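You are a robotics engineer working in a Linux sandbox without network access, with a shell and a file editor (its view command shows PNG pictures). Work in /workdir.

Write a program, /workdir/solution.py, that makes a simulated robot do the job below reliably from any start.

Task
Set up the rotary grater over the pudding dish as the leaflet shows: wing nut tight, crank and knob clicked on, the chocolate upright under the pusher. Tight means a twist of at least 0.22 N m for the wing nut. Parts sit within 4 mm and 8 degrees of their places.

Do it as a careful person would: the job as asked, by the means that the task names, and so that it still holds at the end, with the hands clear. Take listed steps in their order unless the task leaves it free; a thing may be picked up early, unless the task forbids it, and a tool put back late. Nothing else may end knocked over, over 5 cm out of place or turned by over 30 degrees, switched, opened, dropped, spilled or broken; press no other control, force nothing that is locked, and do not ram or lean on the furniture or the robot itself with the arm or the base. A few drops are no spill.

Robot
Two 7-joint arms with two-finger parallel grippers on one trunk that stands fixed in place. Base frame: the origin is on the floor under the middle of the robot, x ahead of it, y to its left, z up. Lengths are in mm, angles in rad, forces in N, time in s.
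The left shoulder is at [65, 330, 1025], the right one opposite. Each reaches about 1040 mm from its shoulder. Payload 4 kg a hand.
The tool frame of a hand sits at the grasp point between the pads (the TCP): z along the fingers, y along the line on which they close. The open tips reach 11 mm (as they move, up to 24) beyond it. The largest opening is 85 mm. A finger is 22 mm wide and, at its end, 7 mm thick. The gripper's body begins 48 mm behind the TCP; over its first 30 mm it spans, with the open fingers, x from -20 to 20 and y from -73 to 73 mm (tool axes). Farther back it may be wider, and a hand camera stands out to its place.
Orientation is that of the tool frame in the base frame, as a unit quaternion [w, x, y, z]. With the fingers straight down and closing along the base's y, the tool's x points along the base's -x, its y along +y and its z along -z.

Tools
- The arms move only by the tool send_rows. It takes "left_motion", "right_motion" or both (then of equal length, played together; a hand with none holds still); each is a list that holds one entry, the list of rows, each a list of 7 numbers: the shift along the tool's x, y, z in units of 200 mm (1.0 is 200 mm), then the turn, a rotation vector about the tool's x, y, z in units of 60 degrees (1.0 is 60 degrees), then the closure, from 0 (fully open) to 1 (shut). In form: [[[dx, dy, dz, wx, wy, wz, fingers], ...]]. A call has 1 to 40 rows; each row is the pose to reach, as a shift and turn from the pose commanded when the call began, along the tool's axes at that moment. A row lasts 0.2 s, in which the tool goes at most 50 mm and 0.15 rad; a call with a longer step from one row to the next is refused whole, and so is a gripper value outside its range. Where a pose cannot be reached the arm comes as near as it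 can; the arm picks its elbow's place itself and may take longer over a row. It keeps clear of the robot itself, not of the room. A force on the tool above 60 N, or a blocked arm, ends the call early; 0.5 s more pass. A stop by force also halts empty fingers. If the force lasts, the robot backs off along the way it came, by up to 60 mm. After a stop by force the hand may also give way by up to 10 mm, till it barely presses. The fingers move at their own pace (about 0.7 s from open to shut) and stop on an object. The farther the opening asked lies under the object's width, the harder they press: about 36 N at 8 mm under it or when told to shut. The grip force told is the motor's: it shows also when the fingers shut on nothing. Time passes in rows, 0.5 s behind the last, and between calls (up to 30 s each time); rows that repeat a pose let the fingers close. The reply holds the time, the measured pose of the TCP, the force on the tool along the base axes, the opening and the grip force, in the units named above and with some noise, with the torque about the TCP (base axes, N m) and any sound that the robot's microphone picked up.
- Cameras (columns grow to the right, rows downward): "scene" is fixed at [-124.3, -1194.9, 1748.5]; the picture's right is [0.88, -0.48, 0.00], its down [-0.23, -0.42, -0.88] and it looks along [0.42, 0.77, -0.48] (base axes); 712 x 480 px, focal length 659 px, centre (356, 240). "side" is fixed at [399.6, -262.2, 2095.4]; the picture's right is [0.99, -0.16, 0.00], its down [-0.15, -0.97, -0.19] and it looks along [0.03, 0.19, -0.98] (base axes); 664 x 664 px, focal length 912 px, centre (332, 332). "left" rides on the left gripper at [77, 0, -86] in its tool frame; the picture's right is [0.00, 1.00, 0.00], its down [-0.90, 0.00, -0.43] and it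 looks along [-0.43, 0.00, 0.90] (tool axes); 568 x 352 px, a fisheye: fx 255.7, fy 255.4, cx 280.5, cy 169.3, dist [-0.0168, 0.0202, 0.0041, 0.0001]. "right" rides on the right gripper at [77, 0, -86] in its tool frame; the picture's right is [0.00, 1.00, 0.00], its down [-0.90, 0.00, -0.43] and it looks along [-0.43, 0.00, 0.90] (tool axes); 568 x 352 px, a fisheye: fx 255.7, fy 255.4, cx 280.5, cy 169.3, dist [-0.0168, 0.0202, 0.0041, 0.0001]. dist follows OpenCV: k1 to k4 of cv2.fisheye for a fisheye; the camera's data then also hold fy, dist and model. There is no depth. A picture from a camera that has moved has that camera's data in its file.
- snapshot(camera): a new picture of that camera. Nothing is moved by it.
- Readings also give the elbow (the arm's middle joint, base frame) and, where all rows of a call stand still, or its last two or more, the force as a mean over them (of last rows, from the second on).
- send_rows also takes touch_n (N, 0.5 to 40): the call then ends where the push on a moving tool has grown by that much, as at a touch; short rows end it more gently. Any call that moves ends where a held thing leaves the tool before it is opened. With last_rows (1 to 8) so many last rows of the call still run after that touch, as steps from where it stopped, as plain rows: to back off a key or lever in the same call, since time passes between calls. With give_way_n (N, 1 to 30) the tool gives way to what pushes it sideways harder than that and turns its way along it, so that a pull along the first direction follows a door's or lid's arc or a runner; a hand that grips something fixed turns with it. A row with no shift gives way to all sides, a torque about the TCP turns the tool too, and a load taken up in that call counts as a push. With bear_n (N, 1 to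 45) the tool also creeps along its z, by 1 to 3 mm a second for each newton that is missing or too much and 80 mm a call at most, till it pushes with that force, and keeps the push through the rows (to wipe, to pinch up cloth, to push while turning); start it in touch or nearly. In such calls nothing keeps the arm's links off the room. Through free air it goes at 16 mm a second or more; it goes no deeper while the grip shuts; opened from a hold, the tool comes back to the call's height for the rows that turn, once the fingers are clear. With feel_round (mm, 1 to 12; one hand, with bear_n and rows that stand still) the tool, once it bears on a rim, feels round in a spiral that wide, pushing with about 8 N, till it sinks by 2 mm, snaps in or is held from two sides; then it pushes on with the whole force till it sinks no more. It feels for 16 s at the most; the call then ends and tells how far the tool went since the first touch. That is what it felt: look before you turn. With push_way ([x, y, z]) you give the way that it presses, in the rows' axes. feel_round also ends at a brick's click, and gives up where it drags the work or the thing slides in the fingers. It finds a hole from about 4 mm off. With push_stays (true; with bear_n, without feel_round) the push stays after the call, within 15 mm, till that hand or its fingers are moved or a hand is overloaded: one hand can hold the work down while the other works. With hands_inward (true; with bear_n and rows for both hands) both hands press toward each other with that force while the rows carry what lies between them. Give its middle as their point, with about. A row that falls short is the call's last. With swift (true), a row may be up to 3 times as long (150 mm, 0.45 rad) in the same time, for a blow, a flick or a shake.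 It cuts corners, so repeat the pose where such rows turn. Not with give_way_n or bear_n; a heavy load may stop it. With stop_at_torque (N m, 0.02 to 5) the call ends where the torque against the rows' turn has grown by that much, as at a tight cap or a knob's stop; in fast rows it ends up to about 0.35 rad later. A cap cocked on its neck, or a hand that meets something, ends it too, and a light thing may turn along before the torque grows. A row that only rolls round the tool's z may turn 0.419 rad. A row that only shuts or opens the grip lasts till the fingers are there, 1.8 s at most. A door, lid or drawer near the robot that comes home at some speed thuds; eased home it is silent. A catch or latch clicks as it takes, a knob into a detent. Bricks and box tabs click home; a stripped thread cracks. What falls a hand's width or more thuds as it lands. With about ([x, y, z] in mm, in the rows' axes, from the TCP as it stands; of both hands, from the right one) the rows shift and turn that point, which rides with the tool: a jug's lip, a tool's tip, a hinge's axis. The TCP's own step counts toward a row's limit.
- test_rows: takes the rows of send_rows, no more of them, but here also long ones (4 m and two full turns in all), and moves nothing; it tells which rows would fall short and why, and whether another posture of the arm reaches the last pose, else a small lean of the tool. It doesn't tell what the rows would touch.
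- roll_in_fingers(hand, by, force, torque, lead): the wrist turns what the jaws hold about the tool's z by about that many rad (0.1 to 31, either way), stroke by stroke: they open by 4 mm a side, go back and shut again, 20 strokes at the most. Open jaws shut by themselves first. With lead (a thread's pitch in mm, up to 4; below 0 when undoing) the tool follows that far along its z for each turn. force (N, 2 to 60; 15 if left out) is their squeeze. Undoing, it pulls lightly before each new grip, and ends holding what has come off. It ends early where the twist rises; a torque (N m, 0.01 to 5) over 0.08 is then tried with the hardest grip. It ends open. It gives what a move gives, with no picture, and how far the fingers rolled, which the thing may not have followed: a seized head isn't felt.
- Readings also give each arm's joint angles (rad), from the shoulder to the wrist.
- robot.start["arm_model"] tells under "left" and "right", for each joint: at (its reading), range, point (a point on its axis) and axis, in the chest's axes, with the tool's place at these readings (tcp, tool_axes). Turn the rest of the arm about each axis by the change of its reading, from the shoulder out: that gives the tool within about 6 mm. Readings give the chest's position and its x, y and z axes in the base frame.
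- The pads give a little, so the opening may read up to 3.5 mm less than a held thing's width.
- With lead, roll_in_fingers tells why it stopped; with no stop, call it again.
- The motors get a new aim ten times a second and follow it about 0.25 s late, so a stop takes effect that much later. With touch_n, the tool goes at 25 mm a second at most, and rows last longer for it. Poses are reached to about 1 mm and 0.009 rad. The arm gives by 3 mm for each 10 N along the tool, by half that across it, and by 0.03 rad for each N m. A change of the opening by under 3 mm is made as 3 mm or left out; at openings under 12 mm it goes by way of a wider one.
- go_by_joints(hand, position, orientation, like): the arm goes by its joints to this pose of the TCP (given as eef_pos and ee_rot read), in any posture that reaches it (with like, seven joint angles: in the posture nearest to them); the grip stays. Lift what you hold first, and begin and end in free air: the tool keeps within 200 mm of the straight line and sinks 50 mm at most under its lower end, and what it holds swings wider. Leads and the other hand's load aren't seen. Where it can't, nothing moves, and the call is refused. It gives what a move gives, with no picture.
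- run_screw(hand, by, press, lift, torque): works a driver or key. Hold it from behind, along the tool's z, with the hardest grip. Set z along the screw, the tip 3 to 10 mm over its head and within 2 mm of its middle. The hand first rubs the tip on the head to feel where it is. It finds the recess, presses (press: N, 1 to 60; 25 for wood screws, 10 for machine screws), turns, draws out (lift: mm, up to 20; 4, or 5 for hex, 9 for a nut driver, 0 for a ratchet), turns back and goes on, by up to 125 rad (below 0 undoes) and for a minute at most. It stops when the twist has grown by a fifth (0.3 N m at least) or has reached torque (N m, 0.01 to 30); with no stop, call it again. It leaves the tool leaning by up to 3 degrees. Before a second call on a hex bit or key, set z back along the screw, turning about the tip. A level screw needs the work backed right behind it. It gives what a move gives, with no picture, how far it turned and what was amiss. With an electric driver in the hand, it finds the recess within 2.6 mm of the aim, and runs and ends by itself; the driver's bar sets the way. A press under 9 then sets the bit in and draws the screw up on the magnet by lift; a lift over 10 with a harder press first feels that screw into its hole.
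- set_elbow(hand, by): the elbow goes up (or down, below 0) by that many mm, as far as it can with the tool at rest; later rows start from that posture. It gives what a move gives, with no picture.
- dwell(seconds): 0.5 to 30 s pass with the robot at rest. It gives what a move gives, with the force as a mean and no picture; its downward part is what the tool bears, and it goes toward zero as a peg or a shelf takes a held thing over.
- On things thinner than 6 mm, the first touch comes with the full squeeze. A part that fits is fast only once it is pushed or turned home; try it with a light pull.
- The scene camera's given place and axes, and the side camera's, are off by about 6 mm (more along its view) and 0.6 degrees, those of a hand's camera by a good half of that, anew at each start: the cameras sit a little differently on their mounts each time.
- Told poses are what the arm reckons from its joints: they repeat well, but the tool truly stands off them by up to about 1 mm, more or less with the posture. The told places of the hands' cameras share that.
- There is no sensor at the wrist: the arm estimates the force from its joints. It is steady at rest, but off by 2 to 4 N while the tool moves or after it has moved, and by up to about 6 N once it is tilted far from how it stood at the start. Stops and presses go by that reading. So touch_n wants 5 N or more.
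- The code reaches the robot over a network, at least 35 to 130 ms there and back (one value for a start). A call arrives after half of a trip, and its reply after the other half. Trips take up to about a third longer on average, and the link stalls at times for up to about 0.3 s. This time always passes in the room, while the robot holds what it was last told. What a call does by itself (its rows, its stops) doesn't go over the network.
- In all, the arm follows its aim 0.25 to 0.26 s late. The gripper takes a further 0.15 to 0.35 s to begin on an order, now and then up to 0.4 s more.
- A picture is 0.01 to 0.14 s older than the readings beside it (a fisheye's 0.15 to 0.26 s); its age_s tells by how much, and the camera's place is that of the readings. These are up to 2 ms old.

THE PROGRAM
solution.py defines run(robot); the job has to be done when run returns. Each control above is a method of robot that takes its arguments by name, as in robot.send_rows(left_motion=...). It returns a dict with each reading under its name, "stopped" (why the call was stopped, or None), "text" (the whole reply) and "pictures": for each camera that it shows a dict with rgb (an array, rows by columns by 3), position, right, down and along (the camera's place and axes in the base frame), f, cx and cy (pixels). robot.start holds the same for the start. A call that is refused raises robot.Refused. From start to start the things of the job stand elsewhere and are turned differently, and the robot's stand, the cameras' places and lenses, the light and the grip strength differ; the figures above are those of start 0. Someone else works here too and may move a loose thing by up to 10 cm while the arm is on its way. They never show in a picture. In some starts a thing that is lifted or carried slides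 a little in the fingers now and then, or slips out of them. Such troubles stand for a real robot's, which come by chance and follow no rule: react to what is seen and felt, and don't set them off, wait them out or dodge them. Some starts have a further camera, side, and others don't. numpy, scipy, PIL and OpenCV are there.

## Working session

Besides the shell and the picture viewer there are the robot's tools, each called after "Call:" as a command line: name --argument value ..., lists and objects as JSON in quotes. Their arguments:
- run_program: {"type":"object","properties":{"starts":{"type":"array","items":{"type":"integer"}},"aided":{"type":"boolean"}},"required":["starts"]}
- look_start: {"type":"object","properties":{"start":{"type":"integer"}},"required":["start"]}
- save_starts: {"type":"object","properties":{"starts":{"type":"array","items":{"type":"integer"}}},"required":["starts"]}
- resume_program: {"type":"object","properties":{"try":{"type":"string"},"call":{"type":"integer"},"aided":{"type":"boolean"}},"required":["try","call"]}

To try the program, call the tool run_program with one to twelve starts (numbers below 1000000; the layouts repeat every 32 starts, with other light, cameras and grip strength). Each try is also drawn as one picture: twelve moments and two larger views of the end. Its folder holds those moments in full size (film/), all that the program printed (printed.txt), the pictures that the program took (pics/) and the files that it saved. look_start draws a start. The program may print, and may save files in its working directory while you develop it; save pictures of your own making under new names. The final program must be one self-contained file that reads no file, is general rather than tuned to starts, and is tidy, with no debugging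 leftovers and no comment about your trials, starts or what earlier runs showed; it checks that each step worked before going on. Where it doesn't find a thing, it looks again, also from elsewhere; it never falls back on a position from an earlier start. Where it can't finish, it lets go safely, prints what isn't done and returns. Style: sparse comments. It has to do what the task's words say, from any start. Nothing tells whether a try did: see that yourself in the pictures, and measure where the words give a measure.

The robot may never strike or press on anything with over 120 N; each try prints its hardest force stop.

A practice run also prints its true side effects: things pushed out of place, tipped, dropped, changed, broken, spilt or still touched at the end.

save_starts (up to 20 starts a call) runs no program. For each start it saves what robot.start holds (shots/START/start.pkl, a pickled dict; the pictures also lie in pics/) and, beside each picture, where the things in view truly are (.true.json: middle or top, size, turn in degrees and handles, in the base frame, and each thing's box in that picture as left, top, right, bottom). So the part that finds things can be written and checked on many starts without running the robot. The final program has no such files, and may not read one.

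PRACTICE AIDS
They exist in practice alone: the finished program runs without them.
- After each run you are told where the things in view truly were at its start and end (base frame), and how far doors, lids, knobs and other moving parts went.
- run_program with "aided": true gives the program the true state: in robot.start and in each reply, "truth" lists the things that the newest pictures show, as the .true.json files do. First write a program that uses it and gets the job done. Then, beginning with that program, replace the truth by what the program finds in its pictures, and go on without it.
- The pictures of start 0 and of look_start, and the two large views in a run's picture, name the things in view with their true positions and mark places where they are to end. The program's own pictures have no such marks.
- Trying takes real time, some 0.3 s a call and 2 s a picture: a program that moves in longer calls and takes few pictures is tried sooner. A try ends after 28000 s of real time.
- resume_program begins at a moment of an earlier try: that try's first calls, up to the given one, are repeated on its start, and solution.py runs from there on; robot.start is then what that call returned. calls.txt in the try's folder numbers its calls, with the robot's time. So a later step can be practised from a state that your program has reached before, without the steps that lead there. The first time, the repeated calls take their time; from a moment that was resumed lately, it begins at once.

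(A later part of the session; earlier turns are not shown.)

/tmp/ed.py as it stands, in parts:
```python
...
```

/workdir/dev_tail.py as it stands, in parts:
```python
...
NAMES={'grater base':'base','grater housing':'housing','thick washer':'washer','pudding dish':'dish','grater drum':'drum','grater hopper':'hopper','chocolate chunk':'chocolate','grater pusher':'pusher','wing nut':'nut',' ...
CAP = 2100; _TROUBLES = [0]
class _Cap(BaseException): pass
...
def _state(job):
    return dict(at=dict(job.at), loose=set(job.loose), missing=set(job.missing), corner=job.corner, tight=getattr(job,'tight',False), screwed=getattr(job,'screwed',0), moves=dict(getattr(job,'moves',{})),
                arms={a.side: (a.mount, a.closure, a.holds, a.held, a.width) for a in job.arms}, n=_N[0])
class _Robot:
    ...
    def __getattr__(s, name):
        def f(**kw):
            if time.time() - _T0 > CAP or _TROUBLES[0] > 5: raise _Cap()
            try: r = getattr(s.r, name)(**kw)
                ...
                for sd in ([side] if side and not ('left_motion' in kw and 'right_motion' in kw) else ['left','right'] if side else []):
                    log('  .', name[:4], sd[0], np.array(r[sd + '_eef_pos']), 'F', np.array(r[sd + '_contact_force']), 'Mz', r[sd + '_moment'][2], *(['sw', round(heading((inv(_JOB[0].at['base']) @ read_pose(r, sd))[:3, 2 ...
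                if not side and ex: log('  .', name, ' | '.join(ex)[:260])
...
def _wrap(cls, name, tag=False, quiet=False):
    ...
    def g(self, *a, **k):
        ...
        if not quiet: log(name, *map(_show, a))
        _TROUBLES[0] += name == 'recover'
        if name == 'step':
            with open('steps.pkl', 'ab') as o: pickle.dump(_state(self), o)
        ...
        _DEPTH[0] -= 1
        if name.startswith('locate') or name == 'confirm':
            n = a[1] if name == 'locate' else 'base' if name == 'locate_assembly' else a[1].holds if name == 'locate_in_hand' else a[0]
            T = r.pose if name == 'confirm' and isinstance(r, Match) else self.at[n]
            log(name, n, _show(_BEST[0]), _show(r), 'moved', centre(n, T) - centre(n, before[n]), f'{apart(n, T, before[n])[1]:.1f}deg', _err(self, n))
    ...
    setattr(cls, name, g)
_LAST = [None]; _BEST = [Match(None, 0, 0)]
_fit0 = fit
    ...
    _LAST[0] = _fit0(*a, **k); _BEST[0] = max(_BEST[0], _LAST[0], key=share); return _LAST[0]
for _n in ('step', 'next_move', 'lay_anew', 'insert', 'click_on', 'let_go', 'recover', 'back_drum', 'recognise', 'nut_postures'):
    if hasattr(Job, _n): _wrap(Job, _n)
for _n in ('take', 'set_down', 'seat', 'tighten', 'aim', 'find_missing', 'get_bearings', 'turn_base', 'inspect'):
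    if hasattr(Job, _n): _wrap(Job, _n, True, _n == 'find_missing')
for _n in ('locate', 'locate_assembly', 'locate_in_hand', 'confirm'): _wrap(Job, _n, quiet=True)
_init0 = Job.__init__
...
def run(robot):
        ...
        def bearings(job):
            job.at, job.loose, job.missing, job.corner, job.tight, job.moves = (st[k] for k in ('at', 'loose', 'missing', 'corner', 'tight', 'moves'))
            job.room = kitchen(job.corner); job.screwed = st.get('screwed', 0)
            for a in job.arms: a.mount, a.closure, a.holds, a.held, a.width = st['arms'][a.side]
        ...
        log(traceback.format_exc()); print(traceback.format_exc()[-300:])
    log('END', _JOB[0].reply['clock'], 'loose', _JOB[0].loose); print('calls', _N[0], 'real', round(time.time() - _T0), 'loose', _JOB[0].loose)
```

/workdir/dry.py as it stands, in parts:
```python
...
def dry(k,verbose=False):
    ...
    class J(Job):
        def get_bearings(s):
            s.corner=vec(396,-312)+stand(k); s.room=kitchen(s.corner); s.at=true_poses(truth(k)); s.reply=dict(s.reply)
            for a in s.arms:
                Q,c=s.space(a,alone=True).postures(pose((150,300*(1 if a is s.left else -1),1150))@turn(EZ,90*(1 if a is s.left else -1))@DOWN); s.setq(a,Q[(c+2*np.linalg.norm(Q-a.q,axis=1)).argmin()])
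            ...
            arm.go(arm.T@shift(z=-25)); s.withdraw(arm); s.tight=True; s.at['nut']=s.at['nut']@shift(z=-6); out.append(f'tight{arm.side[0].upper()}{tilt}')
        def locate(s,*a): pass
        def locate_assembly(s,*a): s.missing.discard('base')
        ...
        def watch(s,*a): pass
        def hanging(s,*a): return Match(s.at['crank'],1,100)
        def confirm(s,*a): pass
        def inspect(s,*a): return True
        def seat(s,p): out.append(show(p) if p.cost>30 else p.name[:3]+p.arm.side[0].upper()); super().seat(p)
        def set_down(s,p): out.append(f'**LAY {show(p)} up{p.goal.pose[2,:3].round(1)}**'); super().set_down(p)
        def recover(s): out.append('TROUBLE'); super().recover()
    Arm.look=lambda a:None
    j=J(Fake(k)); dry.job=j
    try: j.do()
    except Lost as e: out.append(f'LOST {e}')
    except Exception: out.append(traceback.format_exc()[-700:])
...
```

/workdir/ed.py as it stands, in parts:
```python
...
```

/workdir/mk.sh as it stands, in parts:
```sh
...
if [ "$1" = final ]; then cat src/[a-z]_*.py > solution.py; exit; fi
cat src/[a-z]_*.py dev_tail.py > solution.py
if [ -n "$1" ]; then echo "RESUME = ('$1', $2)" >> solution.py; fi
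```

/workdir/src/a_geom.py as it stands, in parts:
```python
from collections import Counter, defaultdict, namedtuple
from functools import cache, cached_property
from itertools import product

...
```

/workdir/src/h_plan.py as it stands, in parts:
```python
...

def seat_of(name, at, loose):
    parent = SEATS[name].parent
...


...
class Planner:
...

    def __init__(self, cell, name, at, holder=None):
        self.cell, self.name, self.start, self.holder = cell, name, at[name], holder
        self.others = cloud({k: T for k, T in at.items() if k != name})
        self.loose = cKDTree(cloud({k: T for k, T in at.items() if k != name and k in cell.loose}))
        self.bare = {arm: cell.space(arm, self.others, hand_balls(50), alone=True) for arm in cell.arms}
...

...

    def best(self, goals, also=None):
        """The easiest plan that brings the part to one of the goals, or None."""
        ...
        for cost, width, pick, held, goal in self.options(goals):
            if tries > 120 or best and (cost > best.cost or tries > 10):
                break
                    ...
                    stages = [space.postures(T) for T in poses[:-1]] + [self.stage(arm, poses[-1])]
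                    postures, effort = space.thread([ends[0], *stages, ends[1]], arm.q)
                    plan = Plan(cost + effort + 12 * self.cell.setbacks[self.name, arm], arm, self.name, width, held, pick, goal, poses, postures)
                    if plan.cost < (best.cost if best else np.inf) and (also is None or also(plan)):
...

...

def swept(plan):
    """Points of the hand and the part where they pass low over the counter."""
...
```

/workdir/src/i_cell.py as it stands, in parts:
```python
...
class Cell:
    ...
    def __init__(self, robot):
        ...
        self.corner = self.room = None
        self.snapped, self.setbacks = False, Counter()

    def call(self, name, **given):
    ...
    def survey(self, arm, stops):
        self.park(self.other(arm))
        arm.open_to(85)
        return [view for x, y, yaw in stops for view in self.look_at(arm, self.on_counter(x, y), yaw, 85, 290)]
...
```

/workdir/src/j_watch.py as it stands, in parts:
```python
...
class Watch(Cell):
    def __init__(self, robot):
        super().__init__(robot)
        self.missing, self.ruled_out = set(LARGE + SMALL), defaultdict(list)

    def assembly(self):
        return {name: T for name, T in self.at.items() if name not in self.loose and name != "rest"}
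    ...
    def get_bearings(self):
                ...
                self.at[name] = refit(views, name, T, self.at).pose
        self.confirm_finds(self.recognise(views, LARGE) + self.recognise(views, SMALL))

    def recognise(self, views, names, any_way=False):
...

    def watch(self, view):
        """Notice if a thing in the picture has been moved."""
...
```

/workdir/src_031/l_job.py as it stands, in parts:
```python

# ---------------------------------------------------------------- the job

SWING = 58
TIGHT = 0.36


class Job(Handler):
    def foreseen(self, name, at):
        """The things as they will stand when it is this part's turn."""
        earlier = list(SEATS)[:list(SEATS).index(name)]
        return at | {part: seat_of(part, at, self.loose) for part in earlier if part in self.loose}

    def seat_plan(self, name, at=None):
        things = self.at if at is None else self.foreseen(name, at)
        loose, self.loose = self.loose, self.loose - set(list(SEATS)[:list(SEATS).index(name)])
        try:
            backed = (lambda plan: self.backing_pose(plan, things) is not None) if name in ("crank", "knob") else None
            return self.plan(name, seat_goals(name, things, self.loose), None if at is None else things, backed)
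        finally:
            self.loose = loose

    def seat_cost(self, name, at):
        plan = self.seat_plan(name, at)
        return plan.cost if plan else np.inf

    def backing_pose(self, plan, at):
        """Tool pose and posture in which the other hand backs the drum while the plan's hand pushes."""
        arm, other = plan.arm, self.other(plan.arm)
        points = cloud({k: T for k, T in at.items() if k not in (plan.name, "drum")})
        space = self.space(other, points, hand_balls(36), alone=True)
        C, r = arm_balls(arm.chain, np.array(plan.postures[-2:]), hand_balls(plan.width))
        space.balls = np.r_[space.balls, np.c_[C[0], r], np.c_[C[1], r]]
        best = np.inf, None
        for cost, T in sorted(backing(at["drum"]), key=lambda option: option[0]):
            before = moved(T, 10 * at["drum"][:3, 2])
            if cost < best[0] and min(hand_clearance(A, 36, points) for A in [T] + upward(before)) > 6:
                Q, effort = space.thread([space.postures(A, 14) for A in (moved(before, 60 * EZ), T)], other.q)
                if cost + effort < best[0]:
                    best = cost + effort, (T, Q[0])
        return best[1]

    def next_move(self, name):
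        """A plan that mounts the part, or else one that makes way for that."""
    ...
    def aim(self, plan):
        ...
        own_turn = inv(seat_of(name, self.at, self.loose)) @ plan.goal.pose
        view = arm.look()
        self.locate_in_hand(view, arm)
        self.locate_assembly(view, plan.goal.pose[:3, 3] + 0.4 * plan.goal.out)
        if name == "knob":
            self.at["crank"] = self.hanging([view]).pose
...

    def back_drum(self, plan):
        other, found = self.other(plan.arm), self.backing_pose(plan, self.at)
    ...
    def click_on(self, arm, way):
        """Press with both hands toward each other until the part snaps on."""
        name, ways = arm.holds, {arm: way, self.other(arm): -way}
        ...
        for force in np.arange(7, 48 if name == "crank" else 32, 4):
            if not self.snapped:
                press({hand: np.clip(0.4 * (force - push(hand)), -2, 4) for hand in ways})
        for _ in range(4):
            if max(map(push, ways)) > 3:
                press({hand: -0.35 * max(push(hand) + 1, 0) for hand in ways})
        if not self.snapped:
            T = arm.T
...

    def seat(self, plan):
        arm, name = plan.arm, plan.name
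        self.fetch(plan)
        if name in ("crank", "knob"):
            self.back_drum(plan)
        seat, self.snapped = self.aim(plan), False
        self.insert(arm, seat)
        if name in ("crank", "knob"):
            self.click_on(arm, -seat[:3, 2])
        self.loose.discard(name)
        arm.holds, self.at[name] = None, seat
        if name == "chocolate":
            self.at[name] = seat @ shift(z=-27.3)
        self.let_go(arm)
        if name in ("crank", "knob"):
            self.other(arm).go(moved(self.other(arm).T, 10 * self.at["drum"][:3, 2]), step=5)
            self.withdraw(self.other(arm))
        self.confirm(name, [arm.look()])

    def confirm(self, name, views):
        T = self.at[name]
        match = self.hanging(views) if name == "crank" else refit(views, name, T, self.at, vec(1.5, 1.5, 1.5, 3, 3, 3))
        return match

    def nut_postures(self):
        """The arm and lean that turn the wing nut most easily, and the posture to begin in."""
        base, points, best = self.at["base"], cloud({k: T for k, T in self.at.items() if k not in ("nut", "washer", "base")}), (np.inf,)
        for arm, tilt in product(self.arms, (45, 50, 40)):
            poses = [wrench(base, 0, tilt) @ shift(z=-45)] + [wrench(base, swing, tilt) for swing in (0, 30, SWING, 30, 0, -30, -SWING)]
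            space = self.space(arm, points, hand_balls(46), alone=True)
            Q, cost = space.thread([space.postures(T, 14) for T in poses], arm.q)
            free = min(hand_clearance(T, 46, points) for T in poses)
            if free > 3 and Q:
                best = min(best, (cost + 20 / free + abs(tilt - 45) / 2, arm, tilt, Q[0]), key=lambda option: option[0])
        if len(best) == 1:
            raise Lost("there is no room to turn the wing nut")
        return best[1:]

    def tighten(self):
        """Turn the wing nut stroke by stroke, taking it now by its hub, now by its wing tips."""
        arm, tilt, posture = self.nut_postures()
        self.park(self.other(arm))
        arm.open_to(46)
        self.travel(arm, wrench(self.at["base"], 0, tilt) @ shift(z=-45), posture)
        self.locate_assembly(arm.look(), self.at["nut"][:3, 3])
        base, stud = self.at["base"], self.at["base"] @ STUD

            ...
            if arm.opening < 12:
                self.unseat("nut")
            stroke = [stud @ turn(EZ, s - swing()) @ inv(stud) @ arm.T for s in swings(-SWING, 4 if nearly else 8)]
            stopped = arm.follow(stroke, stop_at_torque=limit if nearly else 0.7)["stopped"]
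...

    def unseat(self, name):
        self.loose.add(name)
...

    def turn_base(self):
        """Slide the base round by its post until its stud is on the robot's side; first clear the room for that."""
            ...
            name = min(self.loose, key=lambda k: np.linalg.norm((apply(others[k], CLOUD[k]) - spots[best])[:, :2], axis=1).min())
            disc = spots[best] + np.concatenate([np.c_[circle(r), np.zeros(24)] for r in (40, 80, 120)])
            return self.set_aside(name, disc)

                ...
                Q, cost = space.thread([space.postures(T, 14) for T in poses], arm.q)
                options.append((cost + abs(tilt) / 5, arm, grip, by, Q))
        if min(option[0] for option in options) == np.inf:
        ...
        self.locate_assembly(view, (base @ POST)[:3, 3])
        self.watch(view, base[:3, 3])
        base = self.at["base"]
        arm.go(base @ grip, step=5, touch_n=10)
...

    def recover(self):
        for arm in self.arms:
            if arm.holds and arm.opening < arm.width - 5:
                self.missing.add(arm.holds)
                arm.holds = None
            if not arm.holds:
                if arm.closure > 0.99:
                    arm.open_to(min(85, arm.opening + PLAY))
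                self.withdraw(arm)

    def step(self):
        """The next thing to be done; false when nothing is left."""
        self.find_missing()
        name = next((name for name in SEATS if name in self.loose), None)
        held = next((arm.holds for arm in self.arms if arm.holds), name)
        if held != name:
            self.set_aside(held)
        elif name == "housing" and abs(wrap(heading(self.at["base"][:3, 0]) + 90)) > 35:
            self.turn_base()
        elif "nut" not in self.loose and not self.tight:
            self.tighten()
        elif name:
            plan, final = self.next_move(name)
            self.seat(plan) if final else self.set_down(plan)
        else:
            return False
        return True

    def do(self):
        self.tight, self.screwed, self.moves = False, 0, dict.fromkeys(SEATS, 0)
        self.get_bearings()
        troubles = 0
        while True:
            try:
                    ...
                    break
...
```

```bash
cd /workdir; cat > src/k_handle.py <<'E'


# ---------------------------------------------------------------- taking, carrying and setting down

HOVER = 55


class Handler(Watch):
    def holder(self, name):
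        return next((arm for arm in self.arms if arm.holds == name), None)

    def take(self, plan):
        arm, name = plan.arm, plan.name
        self.park(self.other(arm))
        arm.open_to(plan.width + PLAY)
        self.travel(arm, plan.poses[0], plan.postures[1])
        arm.go(moved(plan.pick, HOVER * EZ))
        view, before = arm.look(), self.at[name]
        self.locate(view, name)
        self.watch(view)
        if self.missing:
            raise Trouble(f"the {' and the '.join(sorted(self.missing))} can't be seen where expected")
        alike = spins(360) if len(SPINS[name]) > 4 else SPINS[name]
        pick = min((self.at[name] @ S @ inv(before) @ plan.pick for S in alike), key=lambda T: gap(T, plan.pick)[1])
        far, turned = gap(pick, plan.pick)
        if far > 7 or turned > 12:
            raise Trouble(f"the {name} lies otherwise than thought")
        self.missing.add(name)
        arm.go(moved(pick, 35 * EZ), touch_n=12)
        arm.go(pick, step=4, touch_n=10)
        arm.open_to(0)
        if not -4.5 < arm.opening - plan.width < 3:
            raise Trouble(f"the fingers have missed the {name}")
        self.missing.discard(name)
        arm.holds, arm.held, arm.width = name, inv(arm.T) @ pick @ plan.held, arm.opening
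        arm.go(moved(arm.T, 25 * EZ), step=8)

    def fetch(self, plan):
        """Bring the part before its goal."""
        arm = self.busy = plan.arm
        if not arm.holds:
            self.take(plan)
        self.park(self.other(arm))
        for T, q in zip(plan.poses, plan.postures[1:]):
            arm.hop(q, T)

    def let_go(self, arm):
        arm.holds, width = None, arm.opening
        for wider in (3.5, PLAY - 2):
            arm.open_to(min(85, width + wider))
        self.withdraw(arm)

    def lower(self, arm):
        """Straight down until the held part stands, and leave it there."""
        name = arm.holds
        height = apply(self.at[name], CLOUD[name])[:, 2].min() - COUNTER
        if not arm.slide(-max(height - 8, 0) * EZ, step=5, touch_n=8)["stopped"]:
            arm.slide(-(min(height, 8) + 4) * EZ, step=1.5, touch_n=6)
        self.let_go(arm)

    def set_down(self, plan):
        arm, name = plan.arm, plan.name
        self.fetch(plan)
        self.locate_in_hand(arm.look(), arm)
        T = moved(plan.goal.pose @ inv(arm.held), plan.goal.out)
        if any(Planner(self, name, self.at).places(arm.held, plan.width, [plan.goal])):
            arm.go(T, step=8, touch_n=12)
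        self.lower(arm)
        self.at[name] = resting(name, self.at[name])
        self.locate(arm.look(), name)

    def free_spots(self, name, keep_clear):
        """Places on the counter, well apart, where the part can stand; the roomiest and handiest first."""
        P = plane(np.arange(0, 260, 15), np.arange(30, 480, 15), 0).reshape(-1, 3) + self.on_counter(0, 0)
        taken = np.r_[cloud({k: T for k, T in self.at.items() if k != name}), np.reshape(keep_clear, (-1, 3))]
        room = cKDTree(taken[:, :2]).query(P[:, :2])[0] - RADIUS[name]
        far = np.max([np.linalg.norm((P - arm.chain.shoulder)[:, :2], axis=1) for arm in self.arms], 0)
        worth = np.minimum(room, 40) - 0.03 * np.linalg.norm(P - centre(name, self.at[name]), axis=1) - 0.15 * np.maximum(far - 600, 0)
        spots = []
        for k in np.argsort(-worth):
            if room[k] > 6 and all(np.linalg.norm(P[k] - spot) > 70 for spot in spots):
                spots.append(P[k])
        return spots[:5]

    def lay_anew(self, name, suits, keep_clear=()):
        """A plan that lays the part elsewhere so that it suits what comes next; `suits` gives the cost of that."""
        planner, seat, options = Planner(self, name, self.at, self.holder(name)), seat_of(name, self.at, self.loose), []
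        for k, rest in list(enumerate(rests(name)))[name == "drum":1 if name == "dish" else None]:
            unusual = 0 if k == 0 and name != "knob" else 60 + centre(name, rest)[2]
            for rank, spot in enumerate(self.free_spots(name, keep_clear)):
                for S in spins(8)[:max(1, 8 // len(SPINS[name])) if abs(rest[2, 2]) > 0.99 else 8]:
                    T = pose(spot) @ S @ rest
                    options.append((unusual + 22 * rank + apart(name, T, seat)[1] / 2, T))
        best, weighed = None, 0
        for _, T in sorted(options, key=lambda option: option[0])[:80]:
            plan = planner.best([Goal(T @ A, 25 * EZ, 0) for A in ALIKE[name]], effort=20)
            if plan and (best is None or plan.cost + 10 < best.cost):
                plan, weighed = plan._replace(cost=plan.cost + suits(self.at | {name: T})), weighed + 1
                if plan.cost < (best.cost if best else np.inf):
                    best = plan
            if best and best.cost < 50 + 4 * weighed:
                break
        return best
E
cat > /tmp/e.py <<'E'
from ed import *
H='src/h_plan.py'
sub(H,'def best(self, goals, also=None):','def best(self, goals, also=None, effort=120):')
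sub(H,'if tries > 120 or','if tries > effort or')
sub(H,'postures, effort = space.thread([ends[0], *stages, ends[1]], arm.q)','postures, strain = space.thread([ends[0], *stages, ends[1]], arm.q)')
sub(H,'Plan(cost + effort + 12','Plan(cost + strain + 12')
sub('src/i_cell.py','        self.snapped, self.setbacks = False, Counter()\n','        self.snapped, self.busy, self.setbacks = False, None, Counter()\n')
J='src/l_job.py'
s=open(J).read()
head='''

# ---------------------------------------------------------------- deciding what to move next

EASY = 40


class Strategy(Handler):
    def __init__(self, robot):
        super().__init__(robot)
        self.detours, self.free = Counter(), {}

    def foreseen(self, name, at):
        """The things as they will stand when it is this part's turn."""
        earlier = list(SEATS)[:list(SEATS).index(name)]
        return at | {part: seat_of(part, at, self.loose) for part in earlier if part in self.loose}

    def seat_plan(self, name, at=None):
        """The plan that mounts the part now or, with the things `at` other poses, when its turn has come."""
        things = self.at if at is None else self.foreseen(name, at)
        planner = Planner(self, name, things, self.holder(name) if at is None else None)
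        backed = (lambda plan: self.backing_pose(plan, things) is not None) if name in CLICKED else None
        return planner.best(seat_goals(name, things, self.loose), backed, 120 if at is None else 40)

    def seat_cost(self, name, at):
        plan = self.seat_plan(name, at)
        return plan.cost if plan else np.inf

'''
a=s.index('    def backing_pose'); b=s.index('    def next_move')
head+=s[a:b]
head+='''    def aside(self, name, keep_clear=()):
        """A plan that lays the part out of the way, if possible so that it is easy to mount from there."""
        return self.lay_anew(name, lambda at: min(self.seat_cost(name, at), 70), keep_clear)

    def shut_in(self, name):
        """Will the parts mounted before it leave no way to take this one?"""
        if name not in self.free or apart(name, self.free[name][0], self.at[name])[0] > 5:
            planner = Planner(self, name, {k: T for k, T in self.foreseen(name, self.at).items() if k not in later(name)})
            grips = sorted(planner.grips(), key=lambda grip: grip[0])
            self.free[name] = self.at[name], any(len(planner.stage(arm, T)[0]) for cost, _, T, _ in grips if cost < 45 for arm in self.arms)
        return not self.free[name][1]

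    def make_way(self, name):
        """A plan that moves a loose thing which hinders the mounting of this part."""
        others = {k: self.at[k] for k in self.loose - {name}}
        ideal = self.seat_plan(name, {k: T for k, T in self.at.items() if k not in others})
        blockers = in_the_way(ideal, others) if ideal and ideal.cost < EASY else []
        return next(filter(None, (self.aside(k, swept(ideal)) for k in blockers)), None)

    def clear_round(self, name):
        """A plan that moves the nearest loose thing away from this part or its seat."""
        spots = np.array([centre(name, self.at[name]), centre(name, seat_of(name, self.at, self.loose))])
        far = {k: np.linalg.norm((spots - centre(k, self.at[k]))[:, :2], axis=1).min() - RADIUS[k] for k in self.loose - {name}}
        clear = np.concatenate([disc(spot, RADIUS[name] + 60) for spot in spots])
        return next(filter(None, (self.aside(k, clear) for k in sorted(far, key=far.get) if far[k] < RADIUS[name] + 55)), None)

    def next_move(self, name):
        """A plan, and whether it mounts the part or only makes way for that or for a later part."""
        holding = self.holder(name)
        for part in [] if holding else later(name):
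            plan = self.detours[part] < 2 and self.shut_in(part) and self.aside(part, disc(self.at["base"][:3, 3], 125))
            if plan:
                self.detours[part] += 1
                return plan, False
        direct = self.seat_plan(name)
        if direct and (direct.cost < EASY or self.detours[name] > 2 or holding and direct.cost < 2 * EASY):
            return direct, True
        self.detours[name] += 1
        if self.detours[name] > 8:
            raise Lost(f"there is no way to bring the {name} to its place")
        plan = (not holding and self.make_way(name)) or self.lay_anew(name, lambda at: self.seat_cost(name, at))
        if direct and (not plan or plan.name == name and plan.cost > direct.cost + 15):
            return direct, True
        plan = plan or (self.aside(name) if holding else self.clear_round(name) or self.aside(name))
        if not plan:
            raise Lost(f"there is no way to take the {name}")
        return plan, False

    def set_aside(self, name, keep_clear=()):
        plan = self.aside(name, keep_clear)
        if plan is None:
            raise Lost(f"there is no place to put the {name} aside")
        self.set_down(plan)
'''
open('src/l_next.py','w').write(head)
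a=s.index('    def nut_postures'); b=s.index('    def unseat'); tight=s[a:b]
a=s.index('    def turn_base'); b=s.index('    def recover'); turnb=s[a:b]
a=s.index('    def back_drum'); b=s.index('    def seat(self'); click=s[a:b]
job='''

# ---------------------------------------------------------------- the job

SWING = 58
TIGHT = 0.36


class Job(Strategy):
    def __init__(self, robot):
        super().__init__(robot)
        self.tight, self.screwed, self.unseen = False, 0, set()

    def aim(self, plan, own_turn):
        """Look at the held part and its seat; gives the seat, with the part's own turn in it."""
        arm, name = plan.arm, plan.name
        view = arm.look()
        self.locate_in_hand(view, arm)
        self.locate_assembly(view, plan.goal.pose[:3, 3] + 0.4 * plan.goal.out)
        if name == "knob":
            self.locate_crank(view)
        self.watch(view)
        seat = seat_of(name, self.at, self.loose) @ own_turn
        if name == "knob":
            seat[:3, :3] = (self.at["housing"] @ SEATS["crank"].pose @ own_turn)[:3, :3]
        far, turned = gap(seat @ inv(arm.held), plan.goal.pose @ inv(plan.held))
        if (far > 8 or turned > 10) and not any(Planner(self, name, self.at).places(arm.held, plan.width, [plan.goal._replace(pose=seat)])):
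            raise Trouble(f"the {name} has shifted in the fingers")
        return seat

    def insert(self, arm, seat, aside):
        """Slide the held part along its axis into its seat, or else back out. It is aimed `aside` mm farther from
        the camera, the way in which a picture tells least."""
        name, way, lead, slack = arm.holds, -seat[:3, 2], SEATS[arm.holds].lead, SEATS[arm.holds].slack
        sight = seat[:3, 3] - lead * way - (arm.T @ EYE)[:3, 3]
        T = moved(seat @ inv(arm.held), aside * unit(sight - (sight @ way) * way))

        def short():
            if arm.opening < arm.width - 5:
                raise Trouble(f"the {name} has slipped out of the fingers")
            return (T[:3, 3] - arm.T[:3, 3]) @ way

        arm.go(moved(T, (4 - lead) * way), step=5, rest=2, touch_n=10)
        arm.move(moved(T, (0 if name == "chocolate" else 4) * way), step=1.5, touch_n=7)
        if short() > slack - 0.5 and name != "knob":
            arm.slide(-2 * way)
            arm.follow([arm.T] * 3, bear_n=8, feel_round=4, push_way=(way @ arm.T[:3, :3]).tolist())
        if short() < slack:
            return True
        arm.go(moved(arm.T, (short() - lead) * way), step=5)
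        return False

'''+click+'''    def seat(self, plan):
        arm, name, other = plan.arm, plan.name, self.other(plan.arm)
        own_turn = inv(seat_of(name, self.at, self.loose)) @ plan.goal.pose
        self.fetch(plan)
        if name in CLICKED:
            self.back_drum(plan)
        for aside in (0, 1.5, -1.5, 0):
            seat, self.snapped = self.aim(plan, own_turn), False
            done = self.insert(arm, seat, aside) and (name not in CLICKED or self.click_on(arm, -seat[:3, 2]))
            if done:
                break
        if name in CLICKED:
            other.move(moved(other.T, 10 * self.at["drum"][:3, 2]), step=5)
            self.withdraw(other)
        if not done:
            self.set_aside(name)
            raise Trouble(f"the {name} doesn't go in")
        if name == "knob":
            self.at["crank"] = self.at["housing"] @ SEATS["crank"].pose
            plumb = self.at["crank"] @ SEATS["knob"].pose
            arm.slide(plumb[:3, 3] - seat[:3, 3], step=2, touch_n=10)
            seat = plumb
        self.loose.discard(name)
        arm.holds, self.at[name] = None, moved(seat, -27.3 * EZ) if name == "chocolate" else seat
        self.let_go(arm)
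        self.confirm(name, [arm.look()])

    def sits(self, name, views):
        """Do the pictures show the part in its seat?"""
        T, play = self.at[name], vec(1.5, 1.5, 1.5, 3, 3, 3)
        if name == "chocolate":  # in the dark chute it shows no edges
            return right_colour(views, name, T, self.at) and self.sits("hopper", views)
        match = polish(views, name, refit(views, name, T, self.at, play, WIDE[1:]), self.at, play)
        return match.share > 0.4 and apart(name, match.pose, T)[0] < 5

    def confirm(self, name, views):
        """Make sure that the part is in its seat; it counts as loose again if it shows elsewhere."""
        T = self.at[name]
        if self.sits(name, views) or any(self.sits(name, self.look_closely(centre(name, T), *way)) for way in ((0, 80), (60, 50), (-60, 50))):
            return
        self.loose.add(name)
        self.missing.add(name)
        self.find_missing()
        if name not in self.missing:
            raise Trouble(f"the {name} isn't in its place")
        self.loose.discard(name)
        self.put(name, T)
        self.unseen.add(name)

'''+tight+turnb+'''    def recover(self):
        """After a mishap: give up what has slipped out, and get the empty hands clear."""
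        for arm in self.arms:
            if arm.holds and arm.opening < arm.width - 5:
                self.missing.add(arm.holds)
                arm.holds = None
            if not arm.holds:
                if arm.closure > 0.99:
                    arm.open_to(min(85, arm.opening + PLAY))
                self.withdraw(arm)

    def find_again(self, name):
        """Find the missing things; the part in hand may have fallen right into its seat."""
        if name in self.missing and name in self.at and name not in CLICKED and "base" not in self.missing:
            before, self.at[name] = self.at[name], seat_of(name, self.at, self.loose)
            if apart(name, before, self.at[name])[0] < SEATS[name].lead + 15 and name != "chocolate":
                if self.sits(name, self.look_closely(centre(name, self.at[name]))):
                    self.loose.discard(name)
                    return self.missing.discard(name)
            self.at[name] = before
        self.find_missing()
        if self.missing:
            raise Lost(f"can't find the {' and the '.join(sorted(self.missing))}")

    def step(self):
        """Do the next thing; false when nothing is left."""
        name = next((name for name in SEATS if name in self.loose), None)
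        held = next((arm.holds for arm in self.arms if arm.holds), None)
        if not self.oriented:
            self.get_bearings()
        elif held and (held != name or "base" in self.missing):
            self.set_aside(held)
        elif self.missing and not held:
            self.find_again(name)
        elif name == "housing" and not held and abs(wrap(heading(self.at["base"][:3, 0]) + 90)) > 35:
            self.turn_base()
        elif "nut" not in self.loose and not self.tight:
            self.tighten()
        elif name:
            plan, mounts = self.next_move(name)
            self.seat(plan) if mounts else self.set_down(plan)
        else:
            return self.inspect()
        return True

    def inspect(self):
        """A last look at the whole; true if something has come loose."""
        views = self.look_closely(centre("hopper", self.at["hopper"]), 0, 65)
        for name in ("dish", "crank", "knob", "hopper", "pusher"):
            self.unseen.discard(name)
            self.confirm(name, views)
        return bool(self.loose)

    def do(self):
        troubles, troubled = Counter(), False
        while True:
            try:
                if troubled:
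                    self.recover()
                troubled, self.busy = False, None
                if not self.step():
                    return
            except (Trouble, self.robot.Refused) as trouble:
                print("trying again:", trouble)
                name, troubled = next((name for name in SEATS if name in self.loose), None), True
                troubles[name] += 1
                self.setbacks[name, self.busy] += troubles[name] > 1 or "arm" in str(trouble)
                if troubles[name] > 9:
                    raise Lost("too many things went wrong")

    def finish(self):
        """Put down what is still held, take the hands clear, and tell what isn't done."""
        for arm in self.arms if self.room else ():
            with suppress(Trouble, self.robot.Refused):
                if arm.holds:
                    self.lower(arm)
                self.recover()
                self.park(arm)
        undone = [f"the {name} isn't mounted" for name in SEATS if name in self.loose]
        undone += [f"the {name} can't be seen in its place" for name in sorted(self.unseen - self.loose)]
        undone += ["the wing nut isn't tight"] * (not self.tight)
        print("not done: " + "; ".join(undone) if undone else "the grater is set up")


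def run(robot):
    job = Job(robot)
    try:
        job.do()
    except Lost as reason:
        print("giving up:", reason)
    finally:
        job.finish()
'''
import os; os.remove(J); J='src/m_job.py'; open(J,'w').write(job)
sub(J,'''        """Press with both hands toward each other until the part snaps on."""''','''        """Press with both hands toward each other until the part snaps on; if no snap is heard, try it with a pull."""''')
sub(J,'''        if not self.snapped:
            T = arm.T
            arm.move(moved(T, -SEATS[name][2] * way), step=1, touch_n=6)
            if gap(T, arm.T)[0] > 6 or arm.opening < arm.width - 5:
                raise Trouble(f"the {name} doesn't click on")
''','''        if self.snapped:
            return True
        T = arm.T
        arm.move(moved(T, -SEATS[name].lead * way), step=1, touch_n=6)
        if arm.opening < arm.width - 5:
            raise Trouble(f"the {name} has slipped out of the fingers")
        return gap(T, arm.T)[0] < 6
''')
sub(J,'''                self.unseat("nut")
''','''                self.loose.add("nut")
                self.missing.add("nut")
                raise Trouble("the wing nut isn't on its stud")
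''')
sub(J,'''cost + 20 / free + abs(tilt - 45) / 2, arm''','''cost + 20 / free + abs(tilt - 45) / 2 + 12 * self.setbacks["dish", arm], arm''')
sub(J,'''        arm, tilt, posture = self.nut_postures()
''','''        arm, tilt, posture = self.nut_postures()
        self.busy = arm
''')
sub(J,'''        self.locate_assembly(arm.look(), self.at["nut"][:3, 3])
''','''        view = arm.look()
        self.locate_assembly(view, self.at["nut"][:3, 3])
        self.locate_wings(view)
''')
sub(J,'''            disc = spots[best] + np.concatenate([np.c_[circle(r), np.zeros(24)] for r in (40, 80, 120)])
            return self.set_aside(name, disc)''','''            return self.set_aside(name, disc(spots[best], 120))''')
sub(J,'''        self.watch(view, base[:3, 3])
''','''        self.watch(view)
        if self.missing:
            raise Trouble("something has been moved")
''')
sub(J,'''        self.park(self.other(arm))
        arm.open_to(40)''','''        self.busy = arm
        self.park(self.other(arm))
        arm.open_to(40)''')
sub(J,'''options.append((cost + abs(tilt) / 5, arm''','''options.append((cost + abs(tilt) / 5 + 12 * self.setbacks["housing", arm], arm''')
sub(H,'''def seat_of(name''','''def later(name):
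    return list(SEATS)[list(SEATS).index(name) + 1:]


def seat_of(name''')
sub(H,'''def swept(plan):''','''def disc(middle, radius):
    return np.concatenate([np.c_[middle[:2] + circle(r), np.full(24, COUNTER)] for r in np.linspace(10, radius, 5)])


def swept(plan):''')
sub(H,'''self.loose = cKDTree(cloud({k: T for k, T in at.items() if k != name and k in cell.loose}))''','''self.loose = cKDTree(cloud({k: T for k, T in at.items() if k != name and k in cell.loose and T[2, 3] < COUNTER + 60
                                    and (k in later(name) or T is cell.at[k])}))''')
sub('src/a_geom.py','from functools import','from contextlib import suppress\nfrom functools import')
W='src/j_watch.py'
sub(W,'''set(LARGE + SMALL), defaultdict(list)
''','''set(LARGE + SMALL), defaultdict(list)
        self.oriented = False
''')
sub(W,'''        self.confirm_finds(self.recognise(views, LARGE) + self.recognise(views, SMALL))
''','''        doubtful, self.oriented = self.recognise(views, LARGE) + self.recognise(views, SMALL), True
        self.confirm_finds(doubtful)
''')
sub(W,'''    def watch(self, view):''','''    def locate_wings(self, view):
        """Take the wing nut's turn anew, if the picture clearly shows another."""
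        T, play = self.at["nut"], vec(0.4, 0.4, 1, 0.5, 0.5, 6)
        matches = [refit([view], "nut", T @ turn(EZ, turned), self.at, play) for turned in range(0, 180, 12)]
        if max(matches, key=share).share > max(matches[0].share + 0.15, 0.5):
            self.at["nut"] = max(matches, key=share).pose

    def watch(self, view):''')
E
./py /tmp/e.py; ls src; grep -n "self.loose = cKD" -A2 src/h_plan.py
```

```text
a_geom.py
b_view.py
c_parts.py
d_see.py
e_kin.py
f_room.py
g_arm.py
h_plan.py
i_cell.py
j_watch.py
k_handle.py
l_next.py
m_job.py
100:        self.loose = cKDTree(cloud({k: T for k, T in at.items() if k != name and k in cell.loose and T[2, 3] < COUNTER + 60
101-                                    and (k in later(name) or T is cell.at[k])}))
102-        self.bare = {arm: cell.space(arm, self.others, hand_balls(50), alone=True) for arm in cell.arms}
```

```bash
cd /workdir; cat > /tmp/e.py <<'E'
from ed import *
H='src/h_plan.py'
sub(H,'''cloud({k: T for k, T in at.items() if k != name and k in cell.loose and T[2, 3] < COUNTER + 60
                                    and (k in later(name) or T is cell.at[k])}))''','''cloud({k: T for k, T in at.items() if k != name and k in cell.loose and k not in mounted}))''')
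sub(H,'def __init__(self, cell, name, at, holder=None):','def __init__(self, cell, name, at, holder=None, mounted=()):')
sub(H,'''def later(name):''','''def earlier(name):
    return list(SEATS)[:list(SEATS).index(name)]


def later(name):''')
L='src/l_next.py'
sub(L,'''        earlier = list(SEATS)[:list(SEATS).index(name)]
        return at | {part: seat_of(part, at, self.loose) for part in earlier if''','''        return at | {part: seat_of(part, at, self.loose) for part in earlier(name) if''')
sub(L,'self.holder(name) if at is None else None)','self.holder(name) if at is None else None, earlier(name))')
D='dev_tail.py'
sub(D,"moves=dict(getattr(job,'moves',{})),","moves=Counter(job.detours),")
sub(D,"job.tight, job.moves = (","job.tight, job.detours = (")
sub(D,"job.room = kitchen(job.corner);","job.oriented = True; job.room = kitchen(job.corner);")
sub(D,"if name.startswith('locate') or name == 'confirm':","""if name == 'locate_crank': log(name, _show(r), 'swing', round(np.degrees(np.arcsin(self.at['crank'][2, 1])), 1), _err(self, 'crank'))
        elif name == 'watch':
            if self.missing: log('watch missing', self.missing)
        elif name == 'shut_in':
            if r: log('shut_in', a[0])
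        elif name.startswith('locate') or name == 'sits':""")
sub(D,"a[1].holds if name == 'locate_in_hand' else a[0]","a[1].holds if name == 'locate_in_hand' else 'nut' if name == 'locate_wings' else a[0]")
sub(D,"T = r.pose if name == 'confirm' and isinstance(r, Match) else self.at[n]","T = _BEST[0].pose if name == 'sits' and _BEST[0].pose is not None and n != 'chocolate' else self.at[n]")
sub(D,"('locate', 'locate_assembly', 'locate_in_hand', 'confirm')","('locate', 'locate_assembly', 'locate_in_hand', 'sits', 'locate_crank', 'locate_wings', 'watch', 'shut_in')")
sub(D,"'recognise', 'nut_postures')","'recognise', 'nut_postures', 'make_way', 'clear_round', 'finish')")
sub(D,"'aim', 'find_missing', 'get_bearings', 'turn_base', 'inspect')","'aim', 'find_missing', 'get_bearings', 'turn_base', 'inspect', 'confirm')")
sub(D,"_n == 'find_missing')","_n == 'confirm')")
sub(D,"opts or '', ' | '.join(ex)[:260])","opts or '', ' | '.join(ex)[:260], *(['q', r[sd + '_joint angles']] if 'out of reach' in r['text'] or 'leant' in r['text'] else []))")
sub(D,"CAP = 2100","CAP = 2700"); sub(D,"_TROUBLES[0] > 5","_TROUBLES[0] > 6")
sub(D,"log('END',","""try:
        j = _JOB[0]; print('summary', ' '.join(_EV))
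    except Exception: pass
    log('END',""")
sub(D,"_LAST = [None];","_EV = []; _LAST = [None];")
sub(D,"        _TROUBLES[0] += name == 'recover'\n","        _TROUBLES[0] += name == 'recover' and _TAG[0] != 'finish'\n        if name == 'finish': _TAG[0] = 'finish'\n        if name in ('set_down', 'find_missing', 'turn_base'): _EV.append(name + (':' + a[0].name if a else ''))\n")
Y='dry.py'
sub(Y,"s.reply=dict(s.reply)\n","s.reply=dict(s.reply); s.oriented=True; s.missing=set()\n")
sub(Y,"def locate(s,*a): pass","def locate(s,*a): return True")
sub(Y,"def hanging(s,*a): return Match(s.at['crank'],1,100)","def locate_crank(s,*a): pass")
sub(Y,"def inspect(s,*a): return True","def inspect(s,*a): return False")
sub(Y,"def recover(s): out.append('TROUBLE'); super().recover()","def recover(s): out.append('TROUBLE'); super().recover()\n        def next_move(s,n):\n            t=time.time(); r=super().next_move(n)\n            if time.time()-t>25: out.append(f'({time.time()-t:.0f}s)')\n            return r")
sub('v/st.py',"j.tight,j.moves=","j.tight,j.detours=")
E
./py /tmp/e.py; (timeout 3000 ./py dry.py 0 2 4 6 8 10 12 14 16 18 20 22 24 26 28 30 > /tmp/d1.txt 2>&1 &) ; (timeout 3000 ./py dry.py 1 3 5 7 9 11 13 15 17 19 21 23 25 27 29 31 > /tmp/d2.txt 2>&1 &); sleep 500; cat /tmp/d1.txt /tmp/d2.txt
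```

```text
== 0 152s 319 houR | wasR | nutR | tightR40 | disL | druL | (95s) | **LAY pusher r c12 w26 lean 20/20 up[0. 0. 1.]** | **LAY crank r c35 w25 lean 10/10 up[0. 0. 1.]** | craR | knoR | hopR | choR | pusR []
== 2 57s 282 houL | wasL | nutR | tightL45 | disL | drum l c37 w52 lean 0/15 | craR | knoR | hopR | choR | pusR []
== 4 64s 269 houL | wasL | nutL | tightL45 | disL | druL | craR | **LAY knob r c17 w24 lean 4/8 up[-0.1 -1.   0.1]** | knoR | hopR | choR | pusR []
== 6 89s 200 houL | wasL | nutL | tightR40 | disL | druL | craR | knoR | LOST there is no way to take the hopper []
== 8 59s 266 houL | wasR | nutR | tightR45 | disL | druL | craR | knoR | hopR | choR | pusR []
== 10 58s 280 houR | wasR | nutR | tightR45 | disL | druL | crank r c30 w25 lean 10/81 | **LAY pusher r c17 w31 lean 10/10 up[0. 0. 1.]** | knoR | hopR | choR | pusR []
== 1 62s 276 houL | wasL | nutR | tightR40 | disL | druL | craR | knoR | hopR | choR | pusR []
== 3 50s 266 houL | wasR | nutR | tightR45 | disL | druL | craR | knoR | hopL | choL | pusR []
== 5 46s 278 houL | wasL | nutL | tightR45 | disL | druL | crank r c30 w25 lean 30/76u | knoR | hopL | choL | pusL []
== 7 78s 334 houL | wasR | **LAY chocolate r c14 w22 lean 10/10 up[0. 0. 1.]** | **LAY pusher l c15 w26 lean 20/20 up[0. 0. 1.]** | **LAY nut l c16 w16 lean 0/0 up[0. 0. 1.]** | nutL | tightR45 | disL | druL | craR | knoR | hopR | choR | pusL []
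== 9 51s 273 houR | wasR | nutR | tightR40 | disL | drum l c33 w52 lean 0/15 | craR | knoR | hopR | choR | pusR []
== 11 47s 266 houR | wasL | nutR | tightR45 | disL | drum l c34 w52 lean 10/46 | craR | knoR | hopR | choL | pusR []
== 13 49s 273 houR | wasR | nutL | tightR45 | disL | druL | craR | knoR | hopR | choR | pusR []
== 15 55s 306 houL | wasR | nutR | tightL40 | disL | **LAY chocolate l c13 w22 lean 0/0 up[0. 0. 1.]** | druL | craR | knoR | hopR | choR | pusR []
== 17 54s 281 houR | wasR | nutR | tightR45 | disL | druL | craR | **LAY pusher r c13 w31 lean 0/0 up[0. 0. 1.]** | knoR | hopL | choR | pusR []
```

```bash
cd /workdir; sed -i 's/j.moves=dict.fromkeys(SEATS,0); //' v/pl.py; cat > /tmp/a.py <<'E'
exec(open('v/st.py').read())
k=6
j=Job(Fake(k)); j.corner=vec(396,-312)+stand(k); j.room=kitchen(j.corner); j.at=true_poses(truth(k))
print(stand(k), {n:(centre(n,T)[:2]).round() for n,T in j.at.items()})
for at,label in ((j.at,'now'),({k:T for k,T in j.foreseen('hopper',j.at).items() if k not in later('hopper')},'then'),({k:j.at[k] for k in('hopper','base')},'alone')):
    P=Planner(j,'hopper',at); G=sorted(P.grips(),key=lambda g:g[0])
    print(label,len(G),[(round(g[0]),round(lean(g[2])),a.side[0]) for g in G for a in j.arms if len(P.stage(a,g[2])[0])][:12])
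print(j.shut_in('hopper'))
j.at=j.foreseen('hopper',j.at)
cv2.imwrite('v/a.png',cv2.resize(topview(j),None,fx=.7,fy=.7))
E
./py /tmp/a.py
```

```text
[100. 100.] {'base': array([629.,  56.]), 'housing': array([539., 244.]), 'washer': array([496., 124.]), 'dish': array([719., 252.]), 'drum': array([766., 149.]), 'hopper': array([745.,  -9.]), 'chocolate': array([509., -80.]), 'pusher': array([520.,  55.]), 'nut': array([640., 237.]), 'crank': array([ 671., -146.]), 'knob': array([560., -75.]), 'rest': array([768., 140.])}
now 13 [(1, 20, 'r'), (1, 20, 'l'), (2, 30, 'r'), (2, 30, 'l'), (2, 30, 'l'), (2, 40, 'r'), (2, 40, 'l'), (2, 40, 'l'), (3, 50, 'r'), (3, 50, 'l'), (4, 20, 'r'), (4, 20, 'l')]
then 2 [(11, 50, 'r'), (18, 50, 'r')]
alone 17 [(1, 20, 'r'), (1, 20, 'l'), (2, 30, 'r'), (2, 30, 'l'), (2, 30, 'l'), (2, 40, 'r'), (2, 40, 'l'), (2, 40, 'l'), (3, 50, 'r'), (3, 50, 'l'), (4, 20, 'r'), (4, 20, 'l')]
False
```

View /workdir/v/a.png

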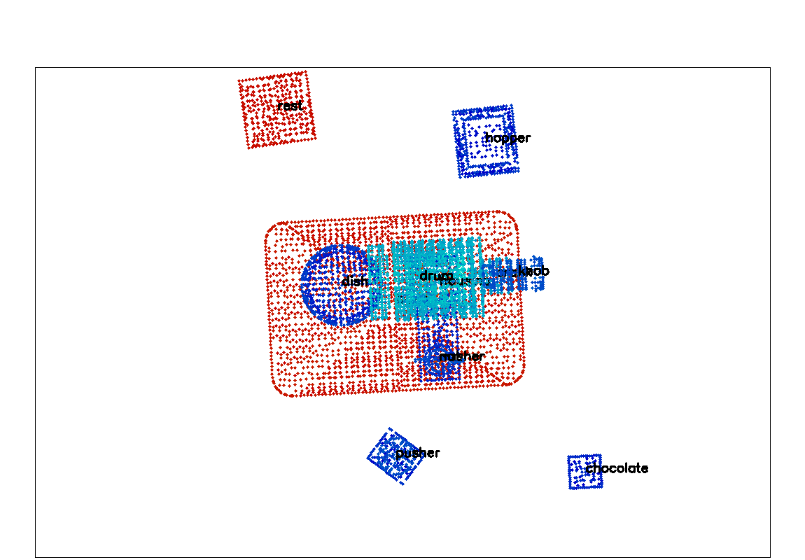

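```bash
cd /workdir; cat > /tmp/e.py <<'E'
from ed import *
method('src/l_next.py','shut_in','''
    def shut_in(self, name):
        """Will the parts mounted before it leave hardly a way to take this one?"""
        def ways(at):
            planner = Planner(self, name, at)
            grips = (T for cost, _, T, _ in planner.grips() if cost < 30)
            return len(list(islice((T for T in grips if any(len(planner.stage(arm, T)[0]) for arm in self.arms)), 12)))

        if name not in self.shut or apart(name, self.shut[name][0], self.at[name])[0] > 5:
            then = ways({k: T for k, T in self.foreseen(name, self.at).items() if k not in later(name)})
            self.shut[name] = self.at[name], then < 5 and ways({k: self.at[k] for k in (name, "base")}) > 2 * then + 1
        return self.shut[name][1]
''')
sub('src/l_next.py','self.detours, self.free','self.detours, self.shut')
sub('src/a_geom.py','import product','import islice, product')
E
./py /tmp/e.py; sleep 420; tail -n +7 /tmp/d1.txt; tail -n +10 /tmp/d2.txt
```

```text
== 12 247s 27 houL | LOST there is no way to take the washer []
== 14 51s 292 houL | wasL | nutL | tightL45 | disL | druL | craR | **LAY knob r c46 w24 lean 44/48 up[0.4 0.9 0.1]** | knoR | hopR | choL | pusR ['jump1.6@nutL']
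== 16 68s 349 houL | wasR | nutR | tightR40 | disL | druL | **LAY crank r c57 w25 lean 30/30 up[0. 0. 1.]** | **LAY crank r c49 w25 lean 30/30 up[0. 0. 1.]** | **LAY crank r c49 w25 lean 30/30 up[0. 0. 1.]** | crank r c45 w25 lean 30/76u | knoR | hopL | choL | pusL []
== 18 62s 321 houR | wasR | nutR | tightR45 | dish r c31 w57 lean 30/30 | **LAY drum r c44 w52 lean 40/45 up[-0.2  1.   0.1]** | **LAY drum r c40 w52 lean 45/45 up[-0.2  1.   0.1]** | **LAY drum r c40 w52 lean 45/45 up[-0.2  1.   0.1]** | drum l c41 w52 lean 25/60 | craR | knoR | hopR | choR | pusR []
== 19 65s 288 houL | wasR | nutR | tightR45 | disL | druL | craR | knoR | hopL | choL | pusR []
== 21 56s 283 houL | wasL | nutL | tightR40 | disL | druL | craR | knob r c38 w24 lean 22/25 | hopR | choR | pusR []
== 23 65s 294 TURN | houR | wasL | nutR | tightR45 | disL | druL | craR | knoR | hopR | choL | pusR []
== 25 40s 276 houL | wasR | nutR | tightR45 | disL | druL | craR | knoR | hopL | choL | pusL []
== 27 46s 275 houL | wasR | nutR | tightR40 | disL | druL | craR | knoR | hopR | choL | pusL []
== 29 45s 267 houR | wasL | nutL | tightR40 | disR | druR | crank r c38 w25 lean 10/80 | knoR | hopR | choR | pusR []
== 31 53s 296 TURN | **LAY chocolate l c13 w22 lean 0/0 up[0. 0. 1.]** | TURN | houR | wasR | nutR | tightR40 | disL | druL | craR | knoR | hopL | choL | pusL []
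```

```bash
cd /workdir; cat > v/tv.py <<'E'
exec(open('v/st.py').read())
k=int(sys.argv[1]); name=sys.argv[2]
j=Job(Fake(k)); j.corner=vec(396,-312)+stand(k); j.room=kitchen(j.corner); j.at=true_poses(truth(k))
for at,label in ((j.at,'now'),(j.foreseen(name,j.at),'then all'),({k:T for k,T in j.foreseen(name,j.at).items() if k not in later(name)},'then'),({k:j.at[k] for k in(name,'base')},'base'),({k:j.at[k] for k in(name,)},'alone')):
    P=Planner(j,name,at); G=sorted(P.grips(),key=lambda g:g[0])
    print(label,len(G),[(round(g[0]),round(lean(g[2])),a.side[0]) for g in G[:200] for a in j.arms if len(P.stage(a,g[2])[0])][:8])
print(j.shut_in(name), centre(name,j.at[name]))
j.at=j.foreseen(name,j.at)
cv2.imwrite('v/a.png',cv2.resize(topview(j),None,fx=.7,fy=.7))
E
./py v/tv.py 12 washer
```

```text
now 0 []
then all 16 [(3, 50, 'r'), (3, 50, 'l'), (3, 50, 'r'), (3, 50, 'l'), (3, 50, 'r'), (3, 50, 'l'), (3, 50, 'r'), (3, 50, 'l')]
then 16 [(3, 50, 'r'), (3, 50, 'l'), (3, 50, 'r'), (3, 50, 'l'), (3, 50, 'r'), (3, 50, 'l'), (3, 50, 'r'), (3, 50, 'l')]
base 18 [(3, 50, 'r'), (3, 50, 'l'), (3, 50, 'r'), (3, 50, 'l'), (3, 50, 'r'), (3, 50, 'l'), (3, 50, 'r'), (3, 50, 'l')]
alone 18 [(3, 50, 'r'), (3, 50, 'l'), (3, 50, 'r'), (3, 50, 'l'), (3, 50, 'r'), (3, 50, 'l'), (3, 50, 'r'), (3, 50, 'l')]
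False [416.  347.  903.9]
```

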